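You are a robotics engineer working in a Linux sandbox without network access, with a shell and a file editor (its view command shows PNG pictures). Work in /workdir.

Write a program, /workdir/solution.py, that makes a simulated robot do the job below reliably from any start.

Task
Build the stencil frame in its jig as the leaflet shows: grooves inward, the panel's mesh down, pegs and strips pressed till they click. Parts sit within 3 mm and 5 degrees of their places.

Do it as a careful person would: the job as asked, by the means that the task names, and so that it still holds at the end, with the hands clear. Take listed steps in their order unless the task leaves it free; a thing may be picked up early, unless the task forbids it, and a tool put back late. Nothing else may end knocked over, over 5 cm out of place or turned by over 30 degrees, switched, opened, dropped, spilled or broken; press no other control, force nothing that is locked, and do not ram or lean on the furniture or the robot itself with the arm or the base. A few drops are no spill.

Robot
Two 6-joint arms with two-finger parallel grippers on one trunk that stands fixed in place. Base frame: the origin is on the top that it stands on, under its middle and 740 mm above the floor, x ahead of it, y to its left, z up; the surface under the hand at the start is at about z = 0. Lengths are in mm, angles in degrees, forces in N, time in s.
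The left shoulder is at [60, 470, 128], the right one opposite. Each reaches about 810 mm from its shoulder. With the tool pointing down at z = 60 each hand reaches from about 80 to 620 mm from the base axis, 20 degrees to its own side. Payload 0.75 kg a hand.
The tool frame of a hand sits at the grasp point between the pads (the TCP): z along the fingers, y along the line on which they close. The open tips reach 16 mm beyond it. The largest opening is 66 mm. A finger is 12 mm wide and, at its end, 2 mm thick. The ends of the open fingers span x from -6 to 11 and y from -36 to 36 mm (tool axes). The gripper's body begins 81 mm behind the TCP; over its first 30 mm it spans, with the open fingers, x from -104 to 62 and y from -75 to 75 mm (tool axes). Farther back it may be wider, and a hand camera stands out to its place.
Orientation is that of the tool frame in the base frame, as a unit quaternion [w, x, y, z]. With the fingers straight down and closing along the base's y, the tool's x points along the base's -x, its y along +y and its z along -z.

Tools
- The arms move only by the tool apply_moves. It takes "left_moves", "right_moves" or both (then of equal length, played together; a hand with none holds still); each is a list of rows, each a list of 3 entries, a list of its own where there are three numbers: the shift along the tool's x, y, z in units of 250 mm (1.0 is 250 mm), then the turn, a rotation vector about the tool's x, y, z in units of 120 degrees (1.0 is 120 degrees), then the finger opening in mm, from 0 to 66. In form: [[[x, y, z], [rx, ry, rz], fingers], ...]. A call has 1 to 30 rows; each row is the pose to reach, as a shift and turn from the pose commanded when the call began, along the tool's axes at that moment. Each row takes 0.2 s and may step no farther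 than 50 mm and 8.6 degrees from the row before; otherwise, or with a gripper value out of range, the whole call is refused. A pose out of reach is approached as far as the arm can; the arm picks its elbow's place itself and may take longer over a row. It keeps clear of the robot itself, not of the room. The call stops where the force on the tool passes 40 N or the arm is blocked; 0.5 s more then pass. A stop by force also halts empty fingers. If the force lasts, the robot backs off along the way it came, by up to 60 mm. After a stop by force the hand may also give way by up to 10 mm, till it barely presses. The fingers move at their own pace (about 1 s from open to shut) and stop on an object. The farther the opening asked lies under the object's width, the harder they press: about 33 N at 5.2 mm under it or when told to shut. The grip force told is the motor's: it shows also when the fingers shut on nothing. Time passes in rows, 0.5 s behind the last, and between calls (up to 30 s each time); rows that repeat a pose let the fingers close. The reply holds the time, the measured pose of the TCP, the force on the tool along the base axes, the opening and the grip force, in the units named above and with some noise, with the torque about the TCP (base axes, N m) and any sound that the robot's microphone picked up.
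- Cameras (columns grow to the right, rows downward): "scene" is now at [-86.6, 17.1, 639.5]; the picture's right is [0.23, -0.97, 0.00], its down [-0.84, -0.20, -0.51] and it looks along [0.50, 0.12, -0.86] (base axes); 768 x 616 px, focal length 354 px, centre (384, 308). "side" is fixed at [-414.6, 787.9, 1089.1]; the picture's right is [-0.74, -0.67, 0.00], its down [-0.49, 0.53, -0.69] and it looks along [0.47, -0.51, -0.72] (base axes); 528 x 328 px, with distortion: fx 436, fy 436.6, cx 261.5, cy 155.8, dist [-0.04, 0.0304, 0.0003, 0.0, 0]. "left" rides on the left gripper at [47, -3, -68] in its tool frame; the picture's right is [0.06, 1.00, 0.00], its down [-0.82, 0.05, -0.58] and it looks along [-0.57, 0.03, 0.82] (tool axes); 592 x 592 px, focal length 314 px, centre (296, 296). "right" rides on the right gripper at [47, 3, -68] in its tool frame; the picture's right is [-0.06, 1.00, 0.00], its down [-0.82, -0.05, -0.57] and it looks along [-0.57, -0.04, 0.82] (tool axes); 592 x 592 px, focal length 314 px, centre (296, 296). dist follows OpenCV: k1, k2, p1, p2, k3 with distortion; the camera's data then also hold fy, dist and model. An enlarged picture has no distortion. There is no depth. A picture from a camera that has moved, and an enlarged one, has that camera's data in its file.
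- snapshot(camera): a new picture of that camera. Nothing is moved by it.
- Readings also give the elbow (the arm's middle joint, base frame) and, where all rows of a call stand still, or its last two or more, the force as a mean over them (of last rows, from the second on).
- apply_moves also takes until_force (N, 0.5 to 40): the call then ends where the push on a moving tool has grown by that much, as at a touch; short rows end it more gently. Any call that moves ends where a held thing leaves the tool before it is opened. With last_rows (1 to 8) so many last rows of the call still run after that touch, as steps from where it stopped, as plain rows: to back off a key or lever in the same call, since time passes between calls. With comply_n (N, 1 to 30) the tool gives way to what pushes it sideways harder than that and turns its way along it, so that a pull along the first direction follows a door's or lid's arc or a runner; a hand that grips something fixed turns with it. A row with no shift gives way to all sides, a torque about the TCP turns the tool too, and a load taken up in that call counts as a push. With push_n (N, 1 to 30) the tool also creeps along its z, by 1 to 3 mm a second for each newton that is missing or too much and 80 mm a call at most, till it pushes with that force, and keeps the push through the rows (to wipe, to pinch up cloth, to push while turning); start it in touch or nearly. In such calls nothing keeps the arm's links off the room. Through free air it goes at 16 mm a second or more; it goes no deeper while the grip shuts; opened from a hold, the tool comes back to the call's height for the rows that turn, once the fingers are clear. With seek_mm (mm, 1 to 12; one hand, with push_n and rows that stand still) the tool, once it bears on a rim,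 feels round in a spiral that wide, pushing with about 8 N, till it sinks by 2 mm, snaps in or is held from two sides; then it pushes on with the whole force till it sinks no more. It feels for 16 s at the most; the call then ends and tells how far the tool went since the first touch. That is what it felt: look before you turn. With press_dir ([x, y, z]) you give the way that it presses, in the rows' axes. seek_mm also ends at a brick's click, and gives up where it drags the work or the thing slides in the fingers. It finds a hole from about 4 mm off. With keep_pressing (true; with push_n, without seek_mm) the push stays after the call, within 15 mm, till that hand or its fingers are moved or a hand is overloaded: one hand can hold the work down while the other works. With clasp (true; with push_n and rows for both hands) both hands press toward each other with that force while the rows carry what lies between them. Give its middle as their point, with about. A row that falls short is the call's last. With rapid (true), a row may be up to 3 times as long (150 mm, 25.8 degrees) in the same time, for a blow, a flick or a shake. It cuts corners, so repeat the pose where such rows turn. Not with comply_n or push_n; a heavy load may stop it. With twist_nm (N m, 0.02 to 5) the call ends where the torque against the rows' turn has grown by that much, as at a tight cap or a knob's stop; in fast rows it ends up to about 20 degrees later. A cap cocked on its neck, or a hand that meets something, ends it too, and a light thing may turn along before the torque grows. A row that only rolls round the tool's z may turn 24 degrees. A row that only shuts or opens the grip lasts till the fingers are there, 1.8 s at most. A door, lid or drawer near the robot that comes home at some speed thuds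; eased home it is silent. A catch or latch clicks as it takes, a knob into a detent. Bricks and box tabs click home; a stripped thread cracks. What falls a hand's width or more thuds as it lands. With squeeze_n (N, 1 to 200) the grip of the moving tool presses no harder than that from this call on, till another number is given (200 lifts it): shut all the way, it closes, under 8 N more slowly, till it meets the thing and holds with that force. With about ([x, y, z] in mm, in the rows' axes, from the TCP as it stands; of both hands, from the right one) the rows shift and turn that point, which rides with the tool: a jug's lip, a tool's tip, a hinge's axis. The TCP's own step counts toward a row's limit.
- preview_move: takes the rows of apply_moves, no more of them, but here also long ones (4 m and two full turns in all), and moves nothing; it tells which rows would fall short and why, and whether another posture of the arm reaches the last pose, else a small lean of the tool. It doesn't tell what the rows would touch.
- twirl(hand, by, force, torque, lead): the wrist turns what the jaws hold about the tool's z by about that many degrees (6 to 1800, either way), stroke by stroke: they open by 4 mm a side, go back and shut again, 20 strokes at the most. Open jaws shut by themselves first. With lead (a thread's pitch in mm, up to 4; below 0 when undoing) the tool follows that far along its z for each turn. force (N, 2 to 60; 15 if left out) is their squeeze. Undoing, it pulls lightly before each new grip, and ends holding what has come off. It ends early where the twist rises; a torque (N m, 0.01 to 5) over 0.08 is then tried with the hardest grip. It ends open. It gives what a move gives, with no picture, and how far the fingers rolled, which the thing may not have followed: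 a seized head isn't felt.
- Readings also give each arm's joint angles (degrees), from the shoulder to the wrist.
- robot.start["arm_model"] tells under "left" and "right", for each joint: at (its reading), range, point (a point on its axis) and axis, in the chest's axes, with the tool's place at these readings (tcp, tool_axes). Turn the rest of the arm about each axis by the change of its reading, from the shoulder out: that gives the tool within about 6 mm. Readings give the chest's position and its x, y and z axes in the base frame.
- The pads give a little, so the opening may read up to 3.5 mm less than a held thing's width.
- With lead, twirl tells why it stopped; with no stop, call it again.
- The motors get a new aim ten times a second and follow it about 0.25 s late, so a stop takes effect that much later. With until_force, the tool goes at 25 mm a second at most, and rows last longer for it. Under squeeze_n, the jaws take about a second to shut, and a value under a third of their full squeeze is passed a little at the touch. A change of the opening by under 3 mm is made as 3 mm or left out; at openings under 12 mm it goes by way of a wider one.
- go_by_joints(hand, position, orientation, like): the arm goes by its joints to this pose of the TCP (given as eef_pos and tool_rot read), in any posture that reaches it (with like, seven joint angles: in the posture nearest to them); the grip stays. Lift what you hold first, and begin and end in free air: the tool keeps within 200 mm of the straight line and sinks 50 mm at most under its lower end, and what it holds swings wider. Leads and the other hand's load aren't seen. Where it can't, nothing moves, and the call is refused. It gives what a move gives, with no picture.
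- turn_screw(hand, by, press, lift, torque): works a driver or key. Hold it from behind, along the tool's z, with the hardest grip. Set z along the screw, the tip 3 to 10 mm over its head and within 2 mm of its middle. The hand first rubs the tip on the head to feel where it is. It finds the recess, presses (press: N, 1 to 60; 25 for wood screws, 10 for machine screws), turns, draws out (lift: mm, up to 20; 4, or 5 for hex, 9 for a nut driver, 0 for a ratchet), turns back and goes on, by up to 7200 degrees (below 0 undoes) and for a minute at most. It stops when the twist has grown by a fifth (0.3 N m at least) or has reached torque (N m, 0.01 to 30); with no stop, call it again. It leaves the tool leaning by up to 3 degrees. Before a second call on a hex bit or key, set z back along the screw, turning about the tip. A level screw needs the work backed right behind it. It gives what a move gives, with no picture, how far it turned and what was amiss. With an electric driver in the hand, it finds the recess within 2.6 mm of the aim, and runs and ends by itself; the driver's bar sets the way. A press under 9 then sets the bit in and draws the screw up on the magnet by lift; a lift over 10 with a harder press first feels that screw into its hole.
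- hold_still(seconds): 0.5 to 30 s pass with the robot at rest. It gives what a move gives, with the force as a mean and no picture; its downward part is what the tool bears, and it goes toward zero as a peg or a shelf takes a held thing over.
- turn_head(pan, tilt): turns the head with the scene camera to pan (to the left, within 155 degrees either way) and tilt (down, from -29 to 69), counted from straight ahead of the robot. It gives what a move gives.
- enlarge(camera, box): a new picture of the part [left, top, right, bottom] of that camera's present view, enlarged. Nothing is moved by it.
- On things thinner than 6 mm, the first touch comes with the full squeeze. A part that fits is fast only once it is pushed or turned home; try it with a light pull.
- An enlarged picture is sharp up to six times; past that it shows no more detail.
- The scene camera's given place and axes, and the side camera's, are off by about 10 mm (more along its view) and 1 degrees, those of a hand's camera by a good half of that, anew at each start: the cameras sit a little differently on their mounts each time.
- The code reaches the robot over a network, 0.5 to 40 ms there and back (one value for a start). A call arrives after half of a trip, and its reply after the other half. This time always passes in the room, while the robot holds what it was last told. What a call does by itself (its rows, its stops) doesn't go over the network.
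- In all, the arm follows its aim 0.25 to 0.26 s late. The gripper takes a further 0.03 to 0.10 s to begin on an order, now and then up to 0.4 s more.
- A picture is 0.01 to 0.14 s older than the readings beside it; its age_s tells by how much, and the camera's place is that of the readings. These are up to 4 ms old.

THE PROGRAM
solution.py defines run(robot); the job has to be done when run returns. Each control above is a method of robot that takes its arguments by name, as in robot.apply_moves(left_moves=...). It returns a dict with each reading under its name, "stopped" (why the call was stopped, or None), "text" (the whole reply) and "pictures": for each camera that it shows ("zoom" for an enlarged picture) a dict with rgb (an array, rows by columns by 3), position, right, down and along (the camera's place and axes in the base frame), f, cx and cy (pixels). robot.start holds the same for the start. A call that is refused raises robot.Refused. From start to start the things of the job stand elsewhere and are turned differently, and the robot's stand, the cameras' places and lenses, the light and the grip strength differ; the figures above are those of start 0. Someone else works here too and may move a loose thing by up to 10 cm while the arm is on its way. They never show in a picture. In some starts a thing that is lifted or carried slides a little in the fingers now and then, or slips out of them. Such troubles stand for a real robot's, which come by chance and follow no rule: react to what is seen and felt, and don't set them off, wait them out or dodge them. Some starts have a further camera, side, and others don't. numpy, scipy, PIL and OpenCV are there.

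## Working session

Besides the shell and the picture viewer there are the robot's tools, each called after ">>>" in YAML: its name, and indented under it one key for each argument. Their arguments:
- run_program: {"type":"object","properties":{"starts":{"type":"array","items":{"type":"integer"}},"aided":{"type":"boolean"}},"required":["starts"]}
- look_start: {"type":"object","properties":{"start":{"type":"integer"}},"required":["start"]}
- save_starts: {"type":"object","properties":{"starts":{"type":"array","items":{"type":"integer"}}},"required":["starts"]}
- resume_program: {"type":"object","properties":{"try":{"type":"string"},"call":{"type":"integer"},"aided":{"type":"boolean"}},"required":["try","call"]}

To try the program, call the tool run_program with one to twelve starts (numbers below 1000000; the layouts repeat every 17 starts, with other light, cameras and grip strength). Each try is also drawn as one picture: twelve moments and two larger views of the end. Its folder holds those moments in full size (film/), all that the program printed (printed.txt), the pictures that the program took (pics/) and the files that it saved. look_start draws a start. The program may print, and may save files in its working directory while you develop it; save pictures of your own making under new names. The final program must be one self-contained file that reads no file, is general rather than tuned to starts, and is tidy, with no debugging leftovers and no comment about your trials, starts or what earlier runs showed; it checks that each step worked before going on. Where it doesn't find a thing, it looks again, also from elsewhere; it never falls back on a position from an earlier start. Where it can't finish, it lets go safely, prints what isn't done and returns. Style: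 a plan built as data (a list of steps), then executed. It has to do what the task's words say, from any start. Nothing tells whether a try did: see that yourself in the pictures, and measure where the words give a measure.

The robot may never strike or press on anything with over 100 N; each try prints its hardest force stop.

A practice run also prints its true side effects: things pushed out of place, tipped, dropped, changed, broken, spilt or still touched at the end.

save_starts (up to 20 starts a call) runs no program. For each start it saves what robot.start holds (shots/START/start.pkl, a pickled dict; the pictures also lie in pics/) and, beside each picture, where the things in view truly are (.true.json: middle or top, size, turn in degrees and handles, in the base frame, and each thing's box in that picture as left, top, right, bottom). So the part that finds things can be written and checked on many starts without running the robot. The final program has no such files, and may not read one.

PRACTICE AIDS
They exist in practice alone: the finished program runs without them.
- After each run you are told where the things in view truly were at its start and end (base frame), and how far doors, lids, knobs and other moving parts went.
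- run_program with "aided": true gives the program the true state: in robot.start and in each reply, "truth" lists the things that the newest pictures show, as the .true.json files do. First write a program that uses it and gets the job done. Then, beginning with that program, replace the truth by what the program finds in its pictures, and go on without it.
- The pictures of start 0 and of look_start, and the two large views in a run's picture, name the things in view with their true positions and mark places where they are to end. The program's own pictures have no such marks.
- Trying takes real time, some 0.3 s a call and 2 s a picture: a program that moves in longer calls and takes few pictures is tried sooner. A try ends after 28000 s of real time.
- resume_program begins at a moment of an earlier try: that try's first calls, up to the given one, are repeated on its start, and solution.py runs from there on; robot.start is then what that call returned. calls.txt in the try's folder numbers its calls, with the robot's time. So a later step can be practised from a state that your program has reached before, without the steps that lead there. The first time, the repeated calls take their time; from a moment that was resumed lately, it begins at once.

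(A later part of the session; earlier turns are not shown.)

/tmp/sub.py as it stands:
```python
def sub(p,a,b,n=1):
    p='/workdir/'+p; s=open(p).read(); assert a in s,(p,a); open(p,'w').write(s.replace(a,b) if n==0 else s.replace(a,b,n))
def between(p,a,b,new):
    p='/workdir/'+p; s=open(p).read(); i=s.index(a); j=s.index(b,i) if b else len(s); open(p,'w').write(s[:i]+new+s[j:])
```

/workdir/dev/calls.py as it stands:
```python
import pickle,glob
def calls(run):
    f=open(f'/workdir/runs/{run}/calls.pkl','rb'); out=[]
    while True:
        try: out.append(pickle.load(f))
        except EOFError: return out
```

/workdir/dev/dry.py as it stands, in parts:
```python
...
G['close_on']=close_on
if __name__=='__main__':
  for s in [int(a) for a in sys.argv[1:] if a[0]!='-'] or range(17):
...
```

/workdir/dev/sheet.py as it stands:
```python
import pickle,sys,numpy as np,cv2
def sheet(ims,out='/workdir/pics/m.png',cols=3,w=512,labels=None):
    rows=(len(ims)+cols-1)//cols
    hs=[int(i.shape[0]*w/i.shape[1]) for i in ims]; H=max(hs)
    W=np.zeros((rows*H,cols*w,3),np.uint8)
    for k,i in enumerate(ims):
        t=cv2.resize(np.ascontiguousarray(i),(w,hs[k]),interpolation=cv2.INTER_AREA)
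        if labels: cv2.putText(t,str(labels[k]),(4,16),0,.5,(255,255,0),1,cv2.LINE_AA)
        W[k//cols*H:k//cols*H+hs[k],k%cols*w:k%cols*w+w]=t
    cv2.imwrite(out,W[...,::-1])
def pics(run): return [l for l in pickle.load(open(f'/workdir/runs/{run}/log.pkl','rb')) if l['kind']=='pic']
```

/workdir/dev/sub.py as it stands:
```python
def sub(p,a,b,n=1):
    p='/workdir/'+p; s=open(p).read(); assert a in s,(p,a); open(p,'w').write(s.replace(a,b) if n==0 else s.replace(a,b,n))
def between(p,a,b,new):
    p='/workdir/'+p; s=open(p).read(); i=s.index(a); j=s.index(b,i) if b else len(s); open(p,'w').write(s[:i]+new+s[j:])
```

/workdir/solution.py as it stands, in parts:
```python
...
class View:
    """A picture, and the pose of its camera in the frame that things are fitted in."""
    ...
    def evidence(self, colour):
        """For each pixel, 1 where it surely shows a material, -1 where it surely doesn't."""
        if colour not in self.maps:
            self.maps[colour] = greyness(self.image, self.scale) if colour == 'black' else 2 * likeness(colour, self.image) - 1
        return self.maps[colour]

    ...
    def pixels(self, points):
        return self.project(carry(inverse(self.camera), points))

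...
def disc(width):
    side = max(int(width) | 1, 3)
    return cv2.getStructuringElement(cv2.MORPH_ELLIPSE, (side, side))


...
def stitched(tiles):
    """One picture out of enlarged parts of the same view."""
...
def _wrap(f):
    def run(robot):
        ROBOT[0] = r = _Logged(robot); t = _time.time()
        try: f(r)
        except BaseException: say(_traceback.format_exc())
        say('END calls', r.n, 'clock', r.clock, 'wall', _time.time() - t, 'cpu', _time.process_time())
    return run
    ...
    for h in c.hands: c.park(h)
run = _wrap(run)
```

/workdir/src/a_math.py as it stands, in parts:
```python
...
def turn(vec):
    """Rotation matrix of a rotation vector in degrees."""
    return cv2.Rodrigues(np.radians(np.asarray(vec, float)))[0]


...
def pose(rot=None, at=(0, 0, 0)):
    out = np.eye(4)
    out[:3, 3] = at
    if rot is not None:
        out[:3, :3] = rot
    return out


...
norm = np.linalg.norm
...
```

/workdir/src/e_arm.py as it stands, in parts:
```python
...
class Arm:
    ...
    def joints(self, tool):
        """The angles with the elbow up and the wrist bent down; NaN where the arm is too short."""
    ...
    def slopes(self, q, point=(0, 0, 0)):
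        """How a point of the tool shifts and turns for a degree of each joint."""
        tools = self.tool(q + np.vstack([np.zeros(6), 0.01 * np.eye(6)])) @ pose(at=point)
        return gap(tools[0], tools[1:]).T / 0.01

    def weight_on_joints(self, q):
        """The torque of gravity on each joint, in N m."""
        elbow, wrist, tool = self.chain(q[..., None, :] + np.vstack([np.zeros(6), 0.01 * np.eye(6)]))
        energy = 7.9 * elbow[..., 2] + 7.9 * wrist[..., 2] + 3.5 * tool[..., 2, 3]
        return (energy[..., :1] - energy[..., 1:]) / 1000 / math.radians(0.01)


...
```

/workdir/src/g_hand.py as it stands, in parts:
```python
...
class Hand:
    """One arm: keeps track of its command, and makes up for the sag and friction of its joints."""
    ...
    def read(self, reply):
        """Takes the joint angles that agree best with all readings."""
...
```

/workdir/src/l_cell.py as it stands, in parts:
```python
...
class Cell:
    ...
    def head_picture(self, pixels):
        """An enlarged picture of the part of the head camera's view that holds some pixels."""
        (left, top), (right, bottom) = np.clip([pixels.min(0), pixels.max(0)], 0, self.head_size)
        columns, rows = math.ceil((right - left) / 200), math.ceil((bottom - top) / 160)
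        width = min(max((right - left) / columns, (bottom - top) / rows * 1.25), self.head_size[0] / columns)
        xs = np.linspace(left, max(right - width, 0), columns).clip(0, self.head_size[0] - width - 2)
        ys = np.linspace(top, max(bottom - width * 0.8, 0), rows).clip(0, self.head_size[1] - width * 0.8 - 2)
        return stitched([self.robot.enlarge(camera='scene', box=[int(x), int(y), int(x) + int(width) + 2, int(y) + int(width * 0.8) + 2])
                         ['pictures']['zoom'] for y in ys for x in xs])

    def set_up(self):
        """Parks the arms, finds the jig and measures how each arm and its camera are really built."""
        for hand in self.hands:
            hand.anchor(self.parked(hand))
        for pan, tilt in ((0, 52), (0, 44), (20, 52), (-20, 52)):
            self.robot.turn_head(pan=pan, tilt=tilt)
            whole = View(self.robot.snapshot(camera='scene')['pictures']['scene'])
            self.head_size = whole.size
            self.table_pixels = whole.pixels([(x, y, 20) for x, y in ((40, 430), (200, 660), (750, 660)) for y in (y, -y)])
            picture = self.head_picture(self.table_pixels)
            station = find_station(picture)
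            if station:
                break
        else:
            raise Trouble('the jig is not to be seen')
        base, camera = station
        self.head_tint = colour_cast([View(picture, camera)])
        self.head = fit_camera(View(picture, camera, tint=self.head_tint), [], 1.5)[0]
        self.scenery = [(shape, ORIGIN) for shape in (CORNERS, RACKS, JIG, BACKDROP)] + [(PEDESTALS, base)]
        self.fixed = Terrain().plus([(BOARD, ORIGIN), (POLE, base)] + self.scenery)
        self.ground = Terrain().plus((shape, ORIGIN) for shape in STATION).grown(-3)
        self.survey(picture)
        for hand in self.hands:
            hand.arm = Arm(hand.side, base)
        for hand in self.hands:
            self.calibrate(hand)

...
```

View /workdir/pics/m.png

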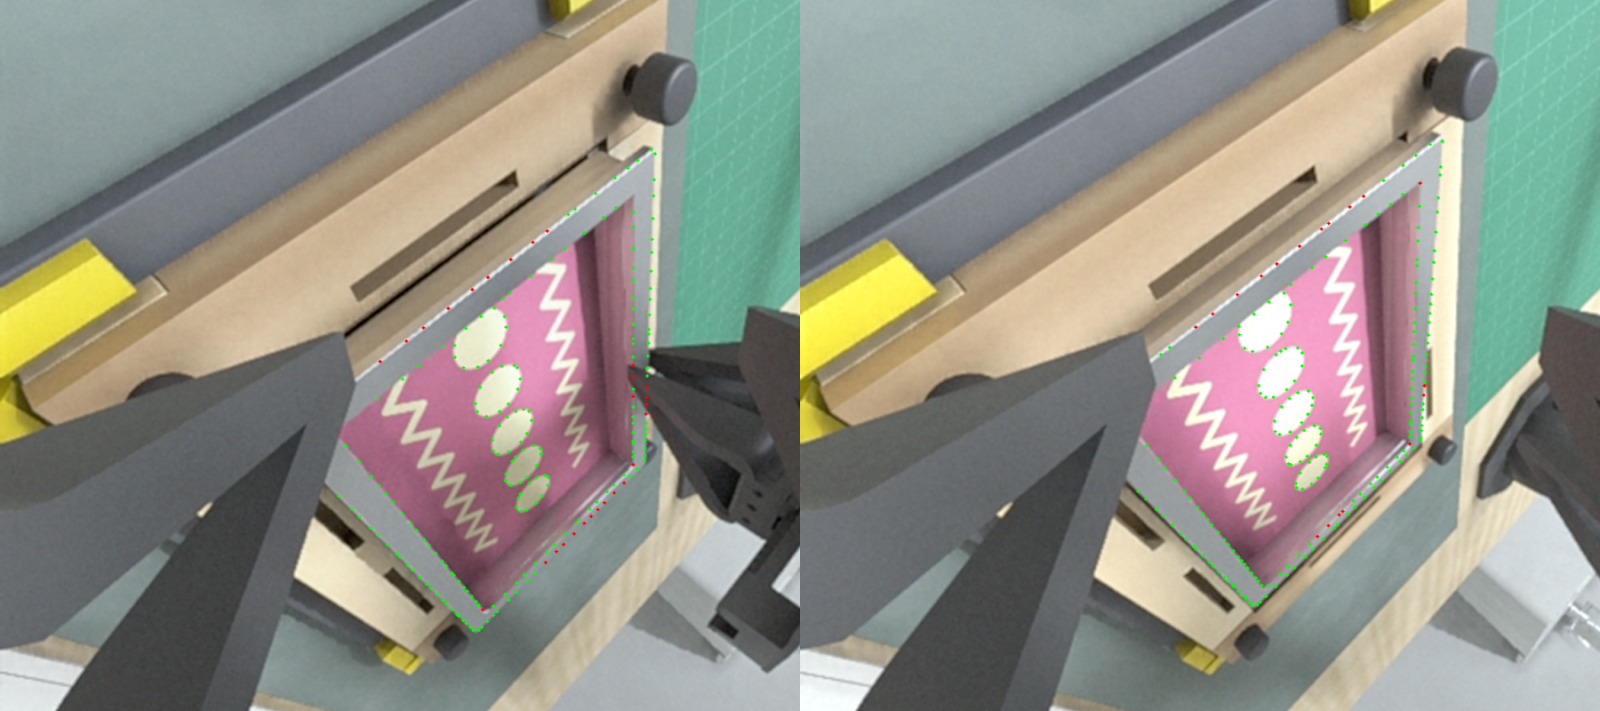

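```bash
cd /workdir && for s in 2 3; do grep -v "fit \|reach\|lying\|view\|plan\|close" runs/017_start$s/out.txt | sed -n 1,112p | cut -c1-135; done | awk 'NR<=200'
```

```text
STEP long bar 57 107.6
  pick long bar [-300.44  -70.85   18.04] tilt 0.27 cost 2.81 [('left', 34.0, 48.0)] lean 0.27
    hover 0.88 [-0.54 -0.28 -0.31  0.08  0.12  0.05]
    enter -4.19 [-1.18 -0.61  4.81 -0.12  0.48  0.02] [-1.27 -0.65 -5.19]
    down [-0.19 -0.58  0.43 -0.08  0.15 -0.  ]
    down [ 0.25 -0.15 -0.13 -0.01  0.01  0.01]
    placed True [ 0.07 -0.26 -0.3   0.43  0.08 -0.04] abs [ 0.07 -0.26 -0.3   0.43  0.08 -0.04]
STEP long bar 81 141.9
  pick long bar [-300.47 -134.95   17.89] tilt 0.46 cost 3.08 [('left', 34.0, 48.0)] lean 0.46
    hover 0.5 [ 0.3   0.05  0.76  0.07  0.07 -0.05]
    enter -6.2 [-0.79 -1.19  2.8  -0.61  0.72 -0.05] [-0.92 -1.29 -7.2 ]
    down [-0.68 -1.38 -0.05 -0.14  0.12 -0.01]
    down [-0.24 -0.62  0.07  0.06 -0.   -0.01]
    placed True [ 0.05 -0.53 -0.37  0.4   0.11  0.02] abs [ 0.05 -0.53 -0.37  0.4   0.11  0.02]
STEP short bar 109 187.1
  pick short bar [295.1   78.16  18.85] tilt 0.35 cost 2.8 [('right', 34.0, 48.0)] lean 0.35
    hover 1.09 [ 0.35 -0.22 -1.64  0.   -0.36  0.09]
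    enter -0.14 [-1.36  0.88  9.86  0.38  0.21  0.09] [-1.4   0.94 -0.14]
    hover 0.73 [ 0.36 -0.07 -0.88 -0.19 -0.03 -0.06]
    enter -0.27 [-0.15  0.62  9.73  0.    0.2  -0.07] [-0.19  0.62 -0.27]
    hover 1.19 [-0.55  0.24  0.38  0.18  0.08 -0.07]
    enter -2.41 [-0.78  0.09  7.59  0.01  0.05 -0.15] [-0.79  0.09 -2.41]
    hover 0.54 [ 0.1   0.25 -0.11 -0.24 -0.08 -0.07]
    enter -6.58 [ 0.58 -0.67  3.42 -0.76 -0.55 -0.11] [ 0.67 -0.81 -6.58]
    down [-0.96  1.45  0.01 -0.02  0.06 -0.  ]
    down [ 0.16  0.85 -0.09  0.06  0.04  0.06]
    placed True [ 0.32  1.03 -0.17  0.05  0.32  0.11] abs [ 0.31  1.47 -0.17  0.05  0.32  0.24]
STEP short bar 152 244.4
  pick short bar [332.49 228.19   9.98] tilt 0.74 cost 9.01 [('right', 34.0, 48.0), ('left', 34.0, 46.0)] lean 15.2
    hover 0.4 [ 0.11  0.09 -0.09  0.09 -0.28  0.04]
    enter -0.48 [ 0.89  0.77  9.52  0.04 -0.5   0.17] [ 0.99  0.78 -0.48]
    hover 0.46 [-0.05  0.07  0.46 -0.32 -0.25 -0.18]
    enter -4.47 [-0.6  -0.64  5.53 -0.83  0.06 -0.15] [-0.6  -0.79 -4.47]
    down [-0.01 -0.34  0.16 -0.18 -0.02 -0.  ]
    down [ 0.01 -0.22  0.06 -0.21 -0.   -0.01]
    placed True [ 0.06 -0.49 -0.58  0.   -0.55 -0.3 ] abs [-0.1  -0.76 -0.58  0.   -0.55  0.12]
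STEP peg 201 332.6
  pick peg [ 420.25 -165.19   17.74] tilt 91.98 cost 6.99 [('right', 18.0, 32.0)] lean 31.98
    hover 0.65 [ 0.34  0.2  -0.67 -0.12  0.04  0.2 ]
    enter -5.08 [ 1.38  0.31 12.92 -0.19 -0.01  0.1 ] [ 1.36  0.23 -2.08]
    down [0.   0.6  8.16 0.23 0.27 0.1 ]
    down [-0.32  0.64  8.05  0.3   0.34  0.14]
    placed True [-0.41 -1.    7.82  7.23 -0.21  0.17] abs [-0.15  0.87  7.82  7.23 -0.23  0.36]
    press left 3 [-0.13 -0.31  8.04] [5.4, -13.3, 19.6]
    press left 8 [-0.82 -0.16  8.15] [8.4, -20.3, 30.6]
  STOP 231 stopped in row 4 (left hand): the force on the tool passed its limit at 40 N (the readings are from after the stop); the com
    press left 14 [-0.92 -0.2   8.26] [1.7, -4.8, 2.8]
    pressed True [-0.27  0.27  4.82] 8.37
STEP peg 234 390.6
  pick peg [180.67  23.4   17.7 ] tilt 91.39 cost 7.3 [('right', 7.8, 21.8), ('left', 18.0, 30.0)] lean 1.39
    hover 0.32 [ 0.14 -0.13 -0.53  0.18 -0.16  0.77]
    enter -3.84 [-0.33 -0.82 14.16 -0.15  0.09  0.76] [-0.42 -0.88 -0.84]
    down [ 0.38  0.38  9.32  0.18 -0.25 -0.09]
    down [ 0.32  0.3   7.73  0.21 -0.27 -0.1 ]
    placed True [ 0.01  0.39  7.22  0.16 -0.18 -0.  ] abs [-0.31  0.08  7.22  0.16 -0.18  0.15]
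    press left 3 [-0.47 -0.82  6.59] [0.7, 0.0, 10.8]
    press left 8 [-0.58 -1.27  2.75] [8.5, -5.3, 20.1]
    press left 14 [-0.81 -0.71  0.77] [1.9, -0.3, 30.1]
  STOP 290 stopped in row 3 (left hand): the force on the tool passed its limit at 40 N (the readings are from after the stop); the com
    press left 20 [-0.36 -0.69  0.6 ] [1.6, -1.7, 3.8]
    pressed True [-1.01 -1.24 -1.06] 1.54
STEP peg 293 492.8
  pick peg [ 313.94 -107.88   17.78] tilt 91.67 cost 9.33 [('right', 12.0, 26.0), ('left', 18.0, 30.0)] lean 1.67
    hover 0.41 [-0.13 -0.01  0.73  0.14  0.27 -0.15]
    enter -4.1 [-1.4   0.45 13.9  -0.15  0.86  0.02] [-1.64  0.4  -1.1 ]
    down [-0.21  1.03  8.5   0.24  0.18 -0.15]
    down [-0.33  0.97  7.51  0.29  0.06 -0.15]
    placed True [ 0.07  0.05  7.16  0.12 -4.62 -0.32] abs [ 0.51 -0.95  7.16  0.1  -4.62  0.23]
    press left 3 [ 0.06 -0.58  6.55] [4.1, -7.2, 14.3]
    press left 8 [-0.07 -0.8   5.04] [3.9, -3.2, 20.7]
    press left 14 [-0.64 -1.24  0.81] [6.2, -6.9, 27.8]
  STOP 344 stopped in row 4 (left hand): the force on the tool passed its limit at 49 N (the readings are from after the stop); the com
    press left 20 [ 0.01 -1.09  0.62] [0.6, -0.3, 1.6]
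    pressed True [ 0.24 -0.76 -1.43] 4.43
STEP peg 347 587.0
  pick peg [ 213.87 -160.8    18.74] tilt 92.02 cost 9.77 [('right', 12.0, 26.0), ('left', 18.0, 30.0)] lean 2.02
    hover 0.47 [-0.21  0.19  0.2   0.23 -0.   -0.38]
    enter -4.82 [-0.62  0.97 13.18  0.32  0.24 -0.  ] [-0.69  1.04 -1.82]
    down [ 0.63  1.14 11.71  0.48 -0.23 -0.1 ]
    down [ 0.82  1.23 10.65  0.53 -0.33 -0.11]
    placed True [ 0.24  0.4  10.59  1.04 -0.97  0.31] abs [ 0.72 -0.06 10.59  1.05 -0.97 -0.16]
    press right 3 [0.47 3.4  4.64] [16.1, 16.4, 13.7]
    press right 8 [ 1.    2.15 -0.17] [14.0, 14.1, 20.9]
  STOP 408 stopped in row 4 (right hand): the force on the tool passed its limit at 40 N (the readings are from after the stop); the co
    press right 14 [1.13 1.66 0.14] [-11.9, -12.3, -3.7]
    pressed True [ 0.89 -0.34 -0.91] 2.38
STEP panel 411 702.4
  pick panel [-300.37   70.15   17.95] tilt 0.06 cost 2.97 [('left', 10.0, 24.0)] lean 0.06
    hover 0.85 [-0.3   0.42 -0.08  0.37 -0.18  0.12]
    enter -3.21 [-0.56  0.39 11.79  0.42 -0.25  0.22] [-0.45  0.5   1.79]
    down [ 0.32 -0.77  8.64 -0.05 -0.17  0.15]
    down [ 0.42 -0.76  8.54 -0.06 -0.16  0.06]
    placed True [-0.51 -0.48  0.9  -0.2   1.04  0.53] abs [-0.81 -1.29  0.9  -0.2   1.04  0.33]
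STEP strip 442 748.0
  pick strip [ 332.11 -200.18    7.84] tilt 0.73 cost 2.8 [('right', 23.0, 37.0)] lean 0.73
    hover 2.85 [-1.41 -0.19  2.57  0.67 -0.26 -0.12]
    enter 5.96 [-2.07  0.25 14.96  0.95  0.   -0.09] [-2.07  0.41  6.46]
    hover 1.47 [-0.62  0.38  1.77  0.25  0.09 -0.  ]
    enter 5.19 [-1.04  0.74 14.19  0.42  0.11 -0.02] [-1.06  0.8   5.69]
    hover 1.36 [ 0.22  0.64  1.17  0.06 -0.41  0.02]
    enter 4.54 [-1.    1.5  13.54  0.38  0.17  0.06] [-1.03  1.54  5.04]
    hover 1.25 [-0.61 -0.15  0.7   0.61 -0.34 -0.07]
    enter 4.19 [-1.48  0.4  13.19  1.    0.05  0.01] [-1.49  0.54  4.69]
    hover 2.81 [-1.36  0.34  1.38  0.43 -1.45 -0.05]
    enter 4.87 [-1.99  0.61 13.87  0.76 -1.17 -0.08] [-1.83  0.71  5.37]
    hover 1.04 [ 0.51 -0.13  1.58  0.3   0.04 -0.06]
    enter 5.1 [ 0.11 -0.   14.1   0.42  0.21 -0.05] [0.07 0.04 5.6 ]
Traceback (most recent call last):
  File "solution.py", line 1990, in run
    try: f(r)
         ~^^^
  File "solution.py", line 2013, in run
STEP long bar 56 104.9
  pick long bar [-300.3   -71.05   18.21] tilt 1.29 cost 2.88 [('left', 34.0, 48.0)] lean 1.29
    hover 0.77 [ 0.3   0.45 -0.44  0.37 -0.05 -0.11]
    enter -3.49 [-0.17  0.07  5.51  0.33  0.05 -0.14] [-0.18  0.12 -4.49]
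    down [-0.43 -0.62  1.12  0.1   0.15 -0.05]
    down [ 0.48 -0.44  0.43  0.02 -0.24 -0.02]
    placed True [ 0.65 -0.47 -0.12  0.03  0.14 -0.07] abs [ 0.65 -0.47 -0.12  0.03  0.14 -0.07]
STEP long bar 79 138.5
  pick long bar [-261.24 -234.92   14.78] tilt 2.76 cost 3.42 [('left', 34.0, 48.0)] lean 17.69
    hover 0.88 [ 0.26  0.27 -1.32  0.1   0.01 -0.2 ]
    enter -3.62 [-0.89 -0.59  5.38 -0.24  0.28  0.09] [-0.95 -0.62 -4.62]
    down [ 0.33  0.24 -0.41 -0.14 -0.17  0.07]
    down [-0.51  0.57 -0.27 -0.01 -0.02  0.12]
    placed True [-0.34  0.47 -0.32 -0.63  0.11 -0.03] abs [-0.34  0.47 -0.32 -0.63  0.11 -0.03]
STEP short bar 105 184.4
  pick short bar [295.21 140.29  18.73] tilt 0.14 cost 2.8 [('right', 34.0, 48.0)] lean 0.14
    hover 0.86 [ 0.43 -0.03  0.14 -0.04 -0.03 -0.08]
    enter -3.53 [-0.12 -0.3   6.47 -0.19 -0.09  0.31] [-0.12 -0.31 -3.53]
    down [ 0.25 -0.7  -0.48 -0.27 -0.18  0.11]
    down [-0.82  0.6  -0.43  0.08  0.2   0.1 ]
    placed True [-0.63  0.18 -0.4   0.09  0.1   0.19] abs [-0.54  0.49 -0.4   0.09  0.1   0.62]
STEP short bar 133 226.8
  pick short bar [295.05  77.94  19.1 ] tilt 1.34 cost 9.0 [('right', 34.0, 48.0), ('left', 34.0, 46.0)] lean 15.05
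    hover 0.89 [ 0.12  0.29 -1.34  0.26  0.02  0.08]
    enter -0.82 [0.65 0.64 9.18 0.46 0.01 0.4 ] [ 0.66  0.72 -0.82]
    hover 0.78 [-0.06 -0.12  1.16 -0.31  0.08 -0.13]
    enter -8.26 [-1.91 -1.68  1.74 -0.73  0.58 -0.13] [-2.01 -1.81 -8.26]
    down [-1.24 -1.36  0.64  0.13 -0.09  0.13]
    down [-0.64 -0.58 -0.56  0.09 -0.06  0.13]
    placed True [-1.   -0.69 -0.28  0.2   0.15 -0.02] abs [-1.1  -1.07 -0.28  0.2   0.15  0.38]
STEP peg 178 302.5
  pick peg [428.12  98.95  18.23] tilt 92.41 cost 7.15 [('right', 7.8, 21.8), ('left', 18.0, 30.0)] lean 12.59
    hover 0.57 [ 0.3   0.16  0.47 -0.23 -0.4  -0.54]
    enter -5.24 [ 0.11 -1.37 12.76 -0.77 -0.23 -0.84] [ 0.21 -1.62 -2.24]
    down [-0.84  0.32  7.06  0.18  0.12  0.37]
    down [ 1.54  0.61  6.64  0.33 -0.42 -0.13]
    placed True [-0.07 -0.31  7.12  3.39  2.62  0.16] abs [-0.39  0.29  7.12  3.39  2.62  0.34]
    press left 3 [-1.68  0.23  5.03] [4.9, -3.9, 11.8]
    press left 8 [-2.6  -0.5  -0.32] [8.1, -5.7, 18.2]
  STOP 223 stopped in row 4 (left hand): the force on the tool passed its limit at 40 N (the readings are from after the stop); the com
    press left 14 [-3.33 -0.33  0.16] [-1.6, 1.4, -0.2]
    pressed True [-1.41  0.69 -0.68] 3.32
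STEP peg 226 383.7
  pick peg [480.26 -99.     8.91] tilt 92.06 cost 6.48 [('right', 18.0, 32.0)] lean 32.06
  pick peg [480.39 -97.76   7.6 ] tilt 92.46 cost 7.35 [('right', 7.8, 21.8), ('left', 18.0, 30.0)] lean 2.46
    hover 0.19 [-0.01  0.07 -0.35 -0.2  -0.07 -0.19]
    enter -4.47 [-0.32 -0.35 13.53 -0.47  0.34 -0.18] [-0.41 -0.48 -1.46]
    down [-0.08 -0.3   7.67 -0.14 -0.02  0.08]
    down [-0.09 -0.21  7.58 -0.14 -0.01  0.08]
    placed True [1.42 0.39 7.26 1.15 2.2  0.61] abs [0.64 0.07 7.26 1.15 2.2  0.59]
    press left 3 [-0.99  0.46  7.61] [-2.7, 3.4, 12.5]
    press left 8 [-1.13  0.16  7.45] [-1.7, 2.9, 22.2]
    press left 14 [-1.72  0.11  7.21] [0.8, 1.1, 33.6]
  STOP 278 stopped in row 2 (left hand): the force on the tool passed its limit at 44 N (the readings are from after the stop); the com
    press left 20 [-1.6  -0.82  8.14] [-0.7, 0.2, 4.0]
    pressed True [0.95 1.35 3.99] 6.6
STEP peg 281 478.3
  pick peg [ 457.85 -133.6    14.62] tilt 179.72 cost 7.32 [('right', 7.8, 21.8), ('left', 18.0, 30.0)] lean 0.28
    hover 1.49 [ 0.88 -0.16  0.96 -0.04  0.84  1.41]
    enter -0.36 [ 2.72 -0.   17.64 -0.07  0.56  1.41] [ 2.56 -0.01  2.64]
    hover 1.37 [ 0.78 -0.28  0.86  0.41  0.57 -2.8 ]
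    enter -3.76 [ 0.3  -0.16 14.24  0.32  1.03 -2.79] [-0.01 -0.04 -0.75]
    down [ 0.69 -0.07 12.39  0.17 -0.28 -0.34]
    down [ 0.72  0.13  9.26  0.1  -0.46  0.12]
    placed True [ 0.57 -0.29  9.12 -0.73 -1.73  0.01] abs [ 1.29 -0.12  9.12 -0.74 -1.73  0.78]
    press left 3 [0.09 0.06 5.77] [3.8, -8.5, 10.3]
    press left 8 [-0.28 -0.2   1.  ] [2.1, -6.7, 18.2]
  STOP 348 stopped in row 4 (left hand): the force on the tool passed its limit at 40 N (the readings are from after the stop); the com
    press left 14 [ 1.14 -0.69  1.3 ] [-8.4, 17.0, -3.1]
    pressed True [ 1.56  1.54 -2.83] 3.13
STEP peg 351 583.1
  pick peg [ 139.9  -168.73   11.94] tilt 105.61 cost 9.84 [('left', 12.0, 26.0), ('right', 18.0, 30.0)] lean 21.52
    hover 0.83 [-0.33 -0.38  0.73  0.62 -0.05 -0.39]
    enter -3.94 [-0.48 -0.32 14.06  0.69 -0.28 -0.35] [-0.45 -0.14 -0.94]
    down [-0.11 -0.56  7.14  0.17  0.13 -0.03]
    down [-0.2  -0.45  7.24  0.16  0.07  0.13]
    placed True [0.05 0.12 5.76 1.03 0.11 0.16] abs [-1.26  1.6   5.76  1.03  0.1   0.71]
    press right 3 [ 0.51 -1.44  4.88] [-3.4, -3.5, 11.0]
    press right 8 [ 1.24 -2.38  0.82] [5.2, 4.8, 22.6]
  STOP 405 stopped in row 4 (right hand): the force on the tool passed its limit at 42 N (the readings are from after the stop); the co
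    press right 14 [ 0.76 -1.62  0.59] [-2.0, -2.9, -1.6]
    pressed True [-1.12  0.75 -0.97] 1.79
STEP panel 408 680.5
  pick panel [-303.29  106.09   18.23] tilt 0.13 cost 3.02 [('left', 10.0, 24.0)] lean 0.13
  STOP 423 stopped in row 5 (left hand): the held thing left the tool; the commanded pose is now the measured one
Traceback (most recent call last):
  File "solution.py", line 1990, in run
    try: f(r)
```

```bash
cd /workdir && python3 - <<'E'
import sys; sys.path.insert(0,'dev')
from calls import calls
for r in ('017_start2','017_start3'):
    for i,(n,kw,rep) in enumerate(calls(r)):
        if isinstance(rep,dict) and ('heard' in rep or rep.get('stopped')): print(r,i,n,rep.get('heard'),'|',rep.get('stopped'))
    print([k for k in calls(r)[100][2]])
E
```

```text
017_start2 231 apply_moves None | stopped in row 4 (left hand): the force on the tool passed its limit at 40 N (the readings are from after the stop); the commanded pose is now the measured one
017_start2 289 apply_moves snap | None
017_start2 290 apply_moves None | stopped in row 3 (left hand): the force on the tool passed its limit at 40 N (the readings are from after the stop); the commanded pose is now the measured one
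017_start2 343 apply_moves snap | None
017_start2 344 apply_moves None | stopped in row 4 (left hand): the force on the tool passed its limit at 49 N (the readings are from after the stop); the commanded pose is now the measured one
017_start2 407 apply_moves snap | None
017_start2 408 apply_moves None | stopped in row 4 (right hand): the force on the tool passed its limit at 40 N (the readings are from after the stop); the commanded pose is now the measured one
['stopped', 'text', 'clock', 'left_eef_pos', 'left_tool_rot', 'left_ft_force', 'left_mean force', 'left_torque', 'left_grip_width', 'left_grasp_force', 'left_joint angles', 'left_elbow', 'right_eef_pos', 'right_tool_rot', 'right_ft_force', 'right_mean force', 'right_torque', 'right_grip_width', 'right_grasp_force', 'right_joint angles', 'right_elbow', "left joints allow a turn about the tool's z of", 'chest position', 'chest axes', 'head pan, tilt', 'pictures']
017_start3 222 apply_moves snap | None
017_start3 223 apply_moves None | stopped in row 4 (left hand): the force on the tool passed its limit at 40 N (the readings are from after the stop); the commanded pose is now the measured one
017_start3 278 apply_moves None | stopped in row 2 (left hand): the force on the tool passed its limit at 44 N (the readings are from after the stop); the commanded pose is now the measured one
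017_start3 348 apply_moves snap | stopped in row 4 (left hand): the force on the tool passed its limit at 40 N (the readings are from after the stop); the commanded pose is now the measured one
017_start3 404 apply_moves snap | None
017_start3 405 apply_moves None | stopped in row 4 (right hand): the force on the tool passed its limit at 42 N (the readings are from after the stop); the commanded pose is now the measured one
017_start3 423 apply_moves None | stopped in row 5 (left hand): the held thing left the tool; the commanded pose is now the measured one
['stopped', 'text', 'clock', 'left_eef_pos', 'left_tool_rot', 'left_ft_force', 'left_torque', 'left_grip_width', 'left_grasp_force', 'left_joint angles', 'left_elbow', 'right_eef_pos', 'right_tool_rot', 'right_ft_force', 'right_torque', 'right_grip_width', 'right_grasp_force', 'right_joint angles', 'right_elbow', "left joints allow a turn about the tool's z of", 'chest position', 'chest axes', 'head pan, tilt', 'pictures']
```

```bash
cd /workdir && cat > /tmp/k.py <<'E'
import sys; sys.path.insert(0,'/workdir/dev')
from load import *
from calls import calls
rows=[]
for run in ('017_start2','017_start3'):
    C=calls(run); cmd={}
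    class R: start=C[0][2]
    H={n:Hand(R,n) for n in ('left','right')}
    for i,(n,kw,rep) in enumerate(C):
        if not isinstance(rep,dict): continue
        if n=='go_by_joints':
            cmd[kw['hand']]=pose(Rotation.from_quat(np.roll(kw['orientation'],-1)).as_matrix(),kw['position'])
        elif n=='apply_moves':
            for k,r in kw.items():
                h=k[:-6]
                if cmd.get(h) is None: continue
                cmd[h]=cmd[h]@pose(turn(np.array(r[-1][1])*120),np.array(r[-1][0])*250)
                if rep['stopped']: cmd[h]=None; continue
                hd=H[h]; hd.read(rep); q=hd.q; qc=hd.nominal.joints(cmd[h])
                J=hd.nominal.slopes(q); F=np.array(rep[h+'_ft_force']); T=np.array(rep[h+'_torque'])
                tau=-(J[:3].T@F*0.0573+J[3:].T@T)
                rows.append(np.r_[qc-q,tau,hd.nominal.weight_on_joints(q),F])
A=np.array(rows); print(len(A))
for j in range(6):
    X=np.c_[A[:,j],A[:,12+j],np.ones(len(A))]; y=A[:,6+j]
    k=np.linalg.lstsq(X,y,rcond=None)[0]; big=norm(A[:,18:],axis=1)>15
    print(j,k,'res',np.std(y-X@k).round(3),np.std((y-X@k)[big]).round(3),'sag',(k[1]/k[0]).round(3),'sd tau',np.std(y).round(2), np.percentile(np.abs(y[~big]),[50,90]))
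E
OMP_NUM_THREADS=1 python3 /tmp/k.py
```

```text
680
0 [0.15 0.   0.04] res 0.687 1.042 sag 0.0 sd tau 0.69 [0.27 0.75]
1 [1.54 0.14 1.33] res 2.318 3.745 sag 0.088 sd tau 3.13 [1.44 3.17]
2 [3.83 0.09 1.15] res 2.52 3.893 sag 0.025 sd tau 3.32 [2.03 3.64]
3 [ 0.04 -0.05 -0.01] res 0.315 0.311 sag -1.119 sd tau 0.32 [0.15 0.53]
4 [-0.04  0.   -0.14] res 2.126 3.398 sag -0.124 sd tau 2.13 [0.69 2.29]
5 [0.01 0.   0.  ] res 0.041 0.04 sag 0.0 sd tau 0.04 [0.03 0.07]
```

```bash
cd /workdir && ls runs/017_start6 | grep -v fit; cp solution.py dev/sol017.py; cat > dev/replay.py <<'E'
"""replay(run, n): runs dev/solNNN.py on the recorded replies till call n (or the end); gives its globals and frames."""
import sys,glob,os,json,pickle,cv2,numpy as np; sys.path.insert(0,'/workdir/dev')
from calls import calls
class Halt(BaseException): pass
def replay(run,n=10**9,verbose=False,patch=None):
    C=calls(run); files=[f for f in sorted(glob.glob(f'/workdir/runs/{run}/pics/*.png'),key=lambda f:int(os.path.basename(f).split('_')[0])) if int(os.path.basename(f).split('_')[0])>0]
    src=open(f'/workdir/dev/sol{run[:3]}.py').read().replace('run = _wrap(run)','')
    G={'__name__':'sol'}; exec(compile(src,f'/workdir/dev/sol{run[:3]}.py','exec'),G)
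    G['say']=(lambda *a:print(*[round(float(x),2) if isinstance(x,(float,np.floating)) else x for x in a])) if verbose else lambda *a:None
    G['show']=lambda *a:''; G['keep']=lambda *a:''
    if patch: patch(G)
    class R:
        Refused=RuntimeError; start=C[0][2]; i=0; n=0; k=0; clock=0
        def __getattr__(s,name):
            def call(**kw):
                if s.n>=n or s.i+1>=len(C): raise Halt
                s.i+=1; nm,kw0,rep=C[s.i]
                if nm!=name: print('DIVERGED at',s.i,nm,name); raise Halt
                if isinstance(rep,str): raise RuntimeError(rep)
                s.n+=1
                for cam,p in rep['pictures'].items():
                    while not files[s.k].endswith(f'_{cam}.png'): s.k+=1
                    p['rgb']=cv2.imread(files[s.k])[...,::-1].copy(); p['file']=files[s.k]; s.k+=1
                return rep
            return call
    F={}
    try: G['run'](R())
    except BaseException as e:
        if not isinstance(e,Halt): print('raised',repr(e))
        tb=e.__traceback__
        while tb: F[tb.tb_frame.f_code.co_name]=tb.tb_frame.f_locals; tb=tb.tb_next
    return G,F
E
ls runs/017_start6/pics | head -12; cat > /tmp/r6.py <<'E'
import sys; sys.path.insert(0,'/workdir/dev')
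from replay import *
from sheet import sheet
G,F=replay('017_start6',32); globals().update({k:v for k,v in G.items() if k[:2]!='__'})
c=F['run']['c']; print([(p.kind,p.pose[:3,3].round(),round(p.score,2)) for p in c.parts if 'bar' in p.kind])
v=View(F['set_up']['picture'],c.head,tint=c.head_tint); pickle.dump((F['set_up']['picture'],c.head,c.head_tint),open('/tmp/v6.pkl','wb'))
q=v.pixels([-365,-71,20]).astype(int); red=v.image[...,0]
mask = (red < 0.75 * cv2.morphologyEx(red, cv2.MORPH_CLOSE, disc(10 * v.scale))) & (v.evidence('wood') > 0)
cut=lambda im:im[max(q[1]-300,0):q[1]+300,max(q[0]-450,0):q[0]+450]
sheet([cut(v.rgb),cut(np.dstack([mask*255,v.evidence('wood')*60+60,0*red]).astype(np.uint8))],cols=2,w=800)
E
OMP_NUM_THREADS=1 python3 /tmp/r6.py
```

```text
calls.pkl
calls.txt
film
film.png
out.txt
pics
printed.txt
solution.py
000_left.json
000_left.png
000_right.json
000_right.png
000_scene.json
000_scene.png
000_side.json
000_side.png
004_scene.json
004_scene.png
005_zoom.json
005_zoom.png
[('long bar', array([-297., -268.,    9.]), 0.88), ('short bar', array([295.,  78.,  19.]), 0.83), ('short bar', array([307., 211.,  15.]), 0.71)]
```

View /workdir/pics/m.png

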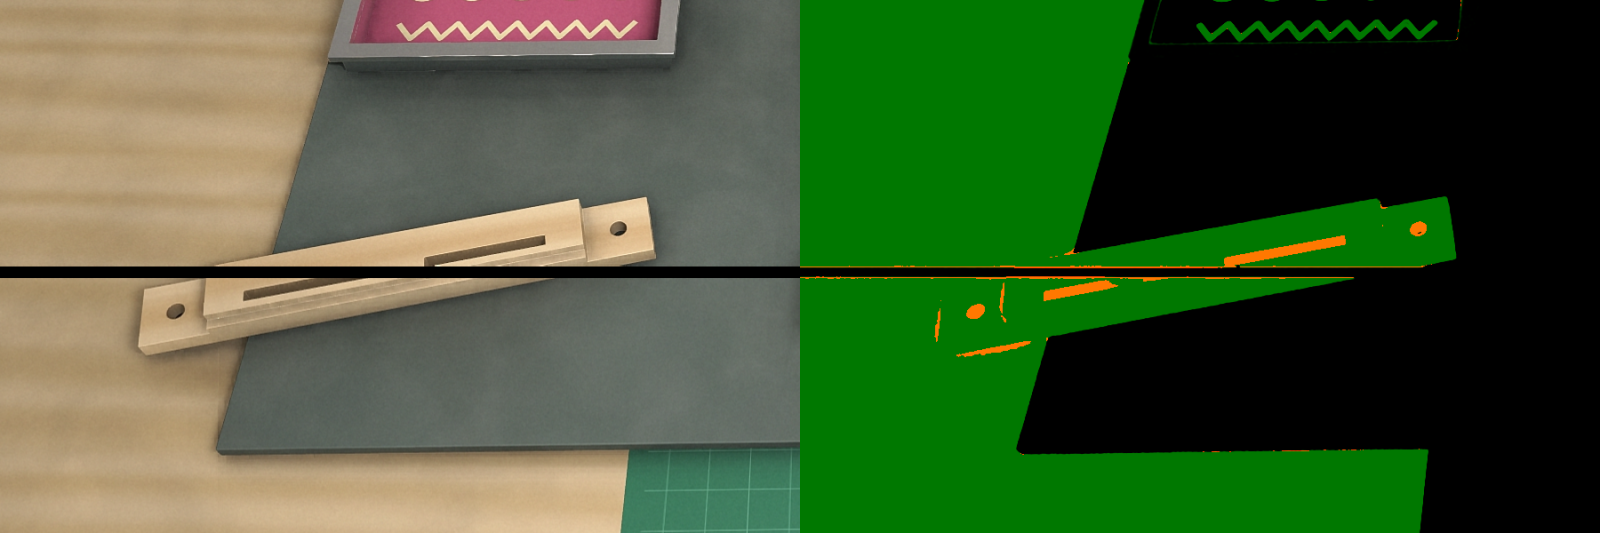

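```bash
cd /workdir && rm dev/sol017.py && python3 - <<'E'
import sys; sys.path.insert(0,'dev')
from sub import *
sub('dev/replay.py',"f'/workdir/dev/sol{run[:3]}.py'","f'/workdir/runs/{run}/solution.py'",0)
sub('dev/replay.py',"runs dev/solNNN.py","runs the try's solution.py")
between('src/l_cell.py','        (left, top), (right, bottom) = np.clip','    def set_up','''        low, high = np.clip([pixels.min(0), pixels.max(0)], 0, self.head_size)
        counts = np.ceil((high - low) / self.head_size * 3.6).astype(int)
        tile = np.ceil(self.head_size * ((high - low + 4 * counts) / counts / self.head_size).max())
        xs, ys = (np.linspace(a, b - side, n).clip(0, size - side) for a, b, side, n, size in zip(low, high, tile, counts, self.head_size))
        boxes = [np.r_[x, y, (x, y) + tile].astype(int).tolist() for y in ys for x in xs]
        return stitched([self.robot.enlarge(camera='scene', box=box)['pictures']['zoom'] for box in boxes])

''')
E
grep -h "enlarge" runs/017_start6/calls.txt | head -3; python3 - <<'E'
import sys; sys.path.insert(0,'/workdir/dev')
from calls import calls
for n,kw,rep in calls('017_start6')[:20]:
    if n=='enlarge': p=rep['pictures']['zoom']; print(kw,p['f'],p['cx'],p['cy'])
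E
python3 -c "
import cv2;print(cv2.imread('/workdir/runs/017_start6/pics/005_zoom.png').shape)"
```

```text
5 4.1 s enlarge
6 4.1 s enlarge
7 4.2 s enlarge
{'camera': 'scene', 'box': [0, 203, 194, 358]} 1570.7 1520.2 416.9
{'camera': 'scene', 'box': [192, 203, 386, 358]} 1570.7 760.1 416.9
{'camera': 'scene', 'box': [384, 203, 578, 358]} 1570.7 0.0 416.9
{'camera': 'scene', 'box': [574, 203, 768, 358]} 1570.7 -752.2 416.9
{'camera': 'scene', 'box': [0, 362, 194, 517]} 1570.7 1520.2 -212.6
{'camera': 'scene', 'box': [192, 362, 386, 517]} 1570.7 760.1 -212.6
{'camera': 'scene', 'box': [384, 362, 578, 517]} 1570.7 0.0 -212.6
{'camera': 'scene', 'box': [574, 362, 768, 517]} 1570.7 -752.2 -212.6
(616, 768, 3)
```

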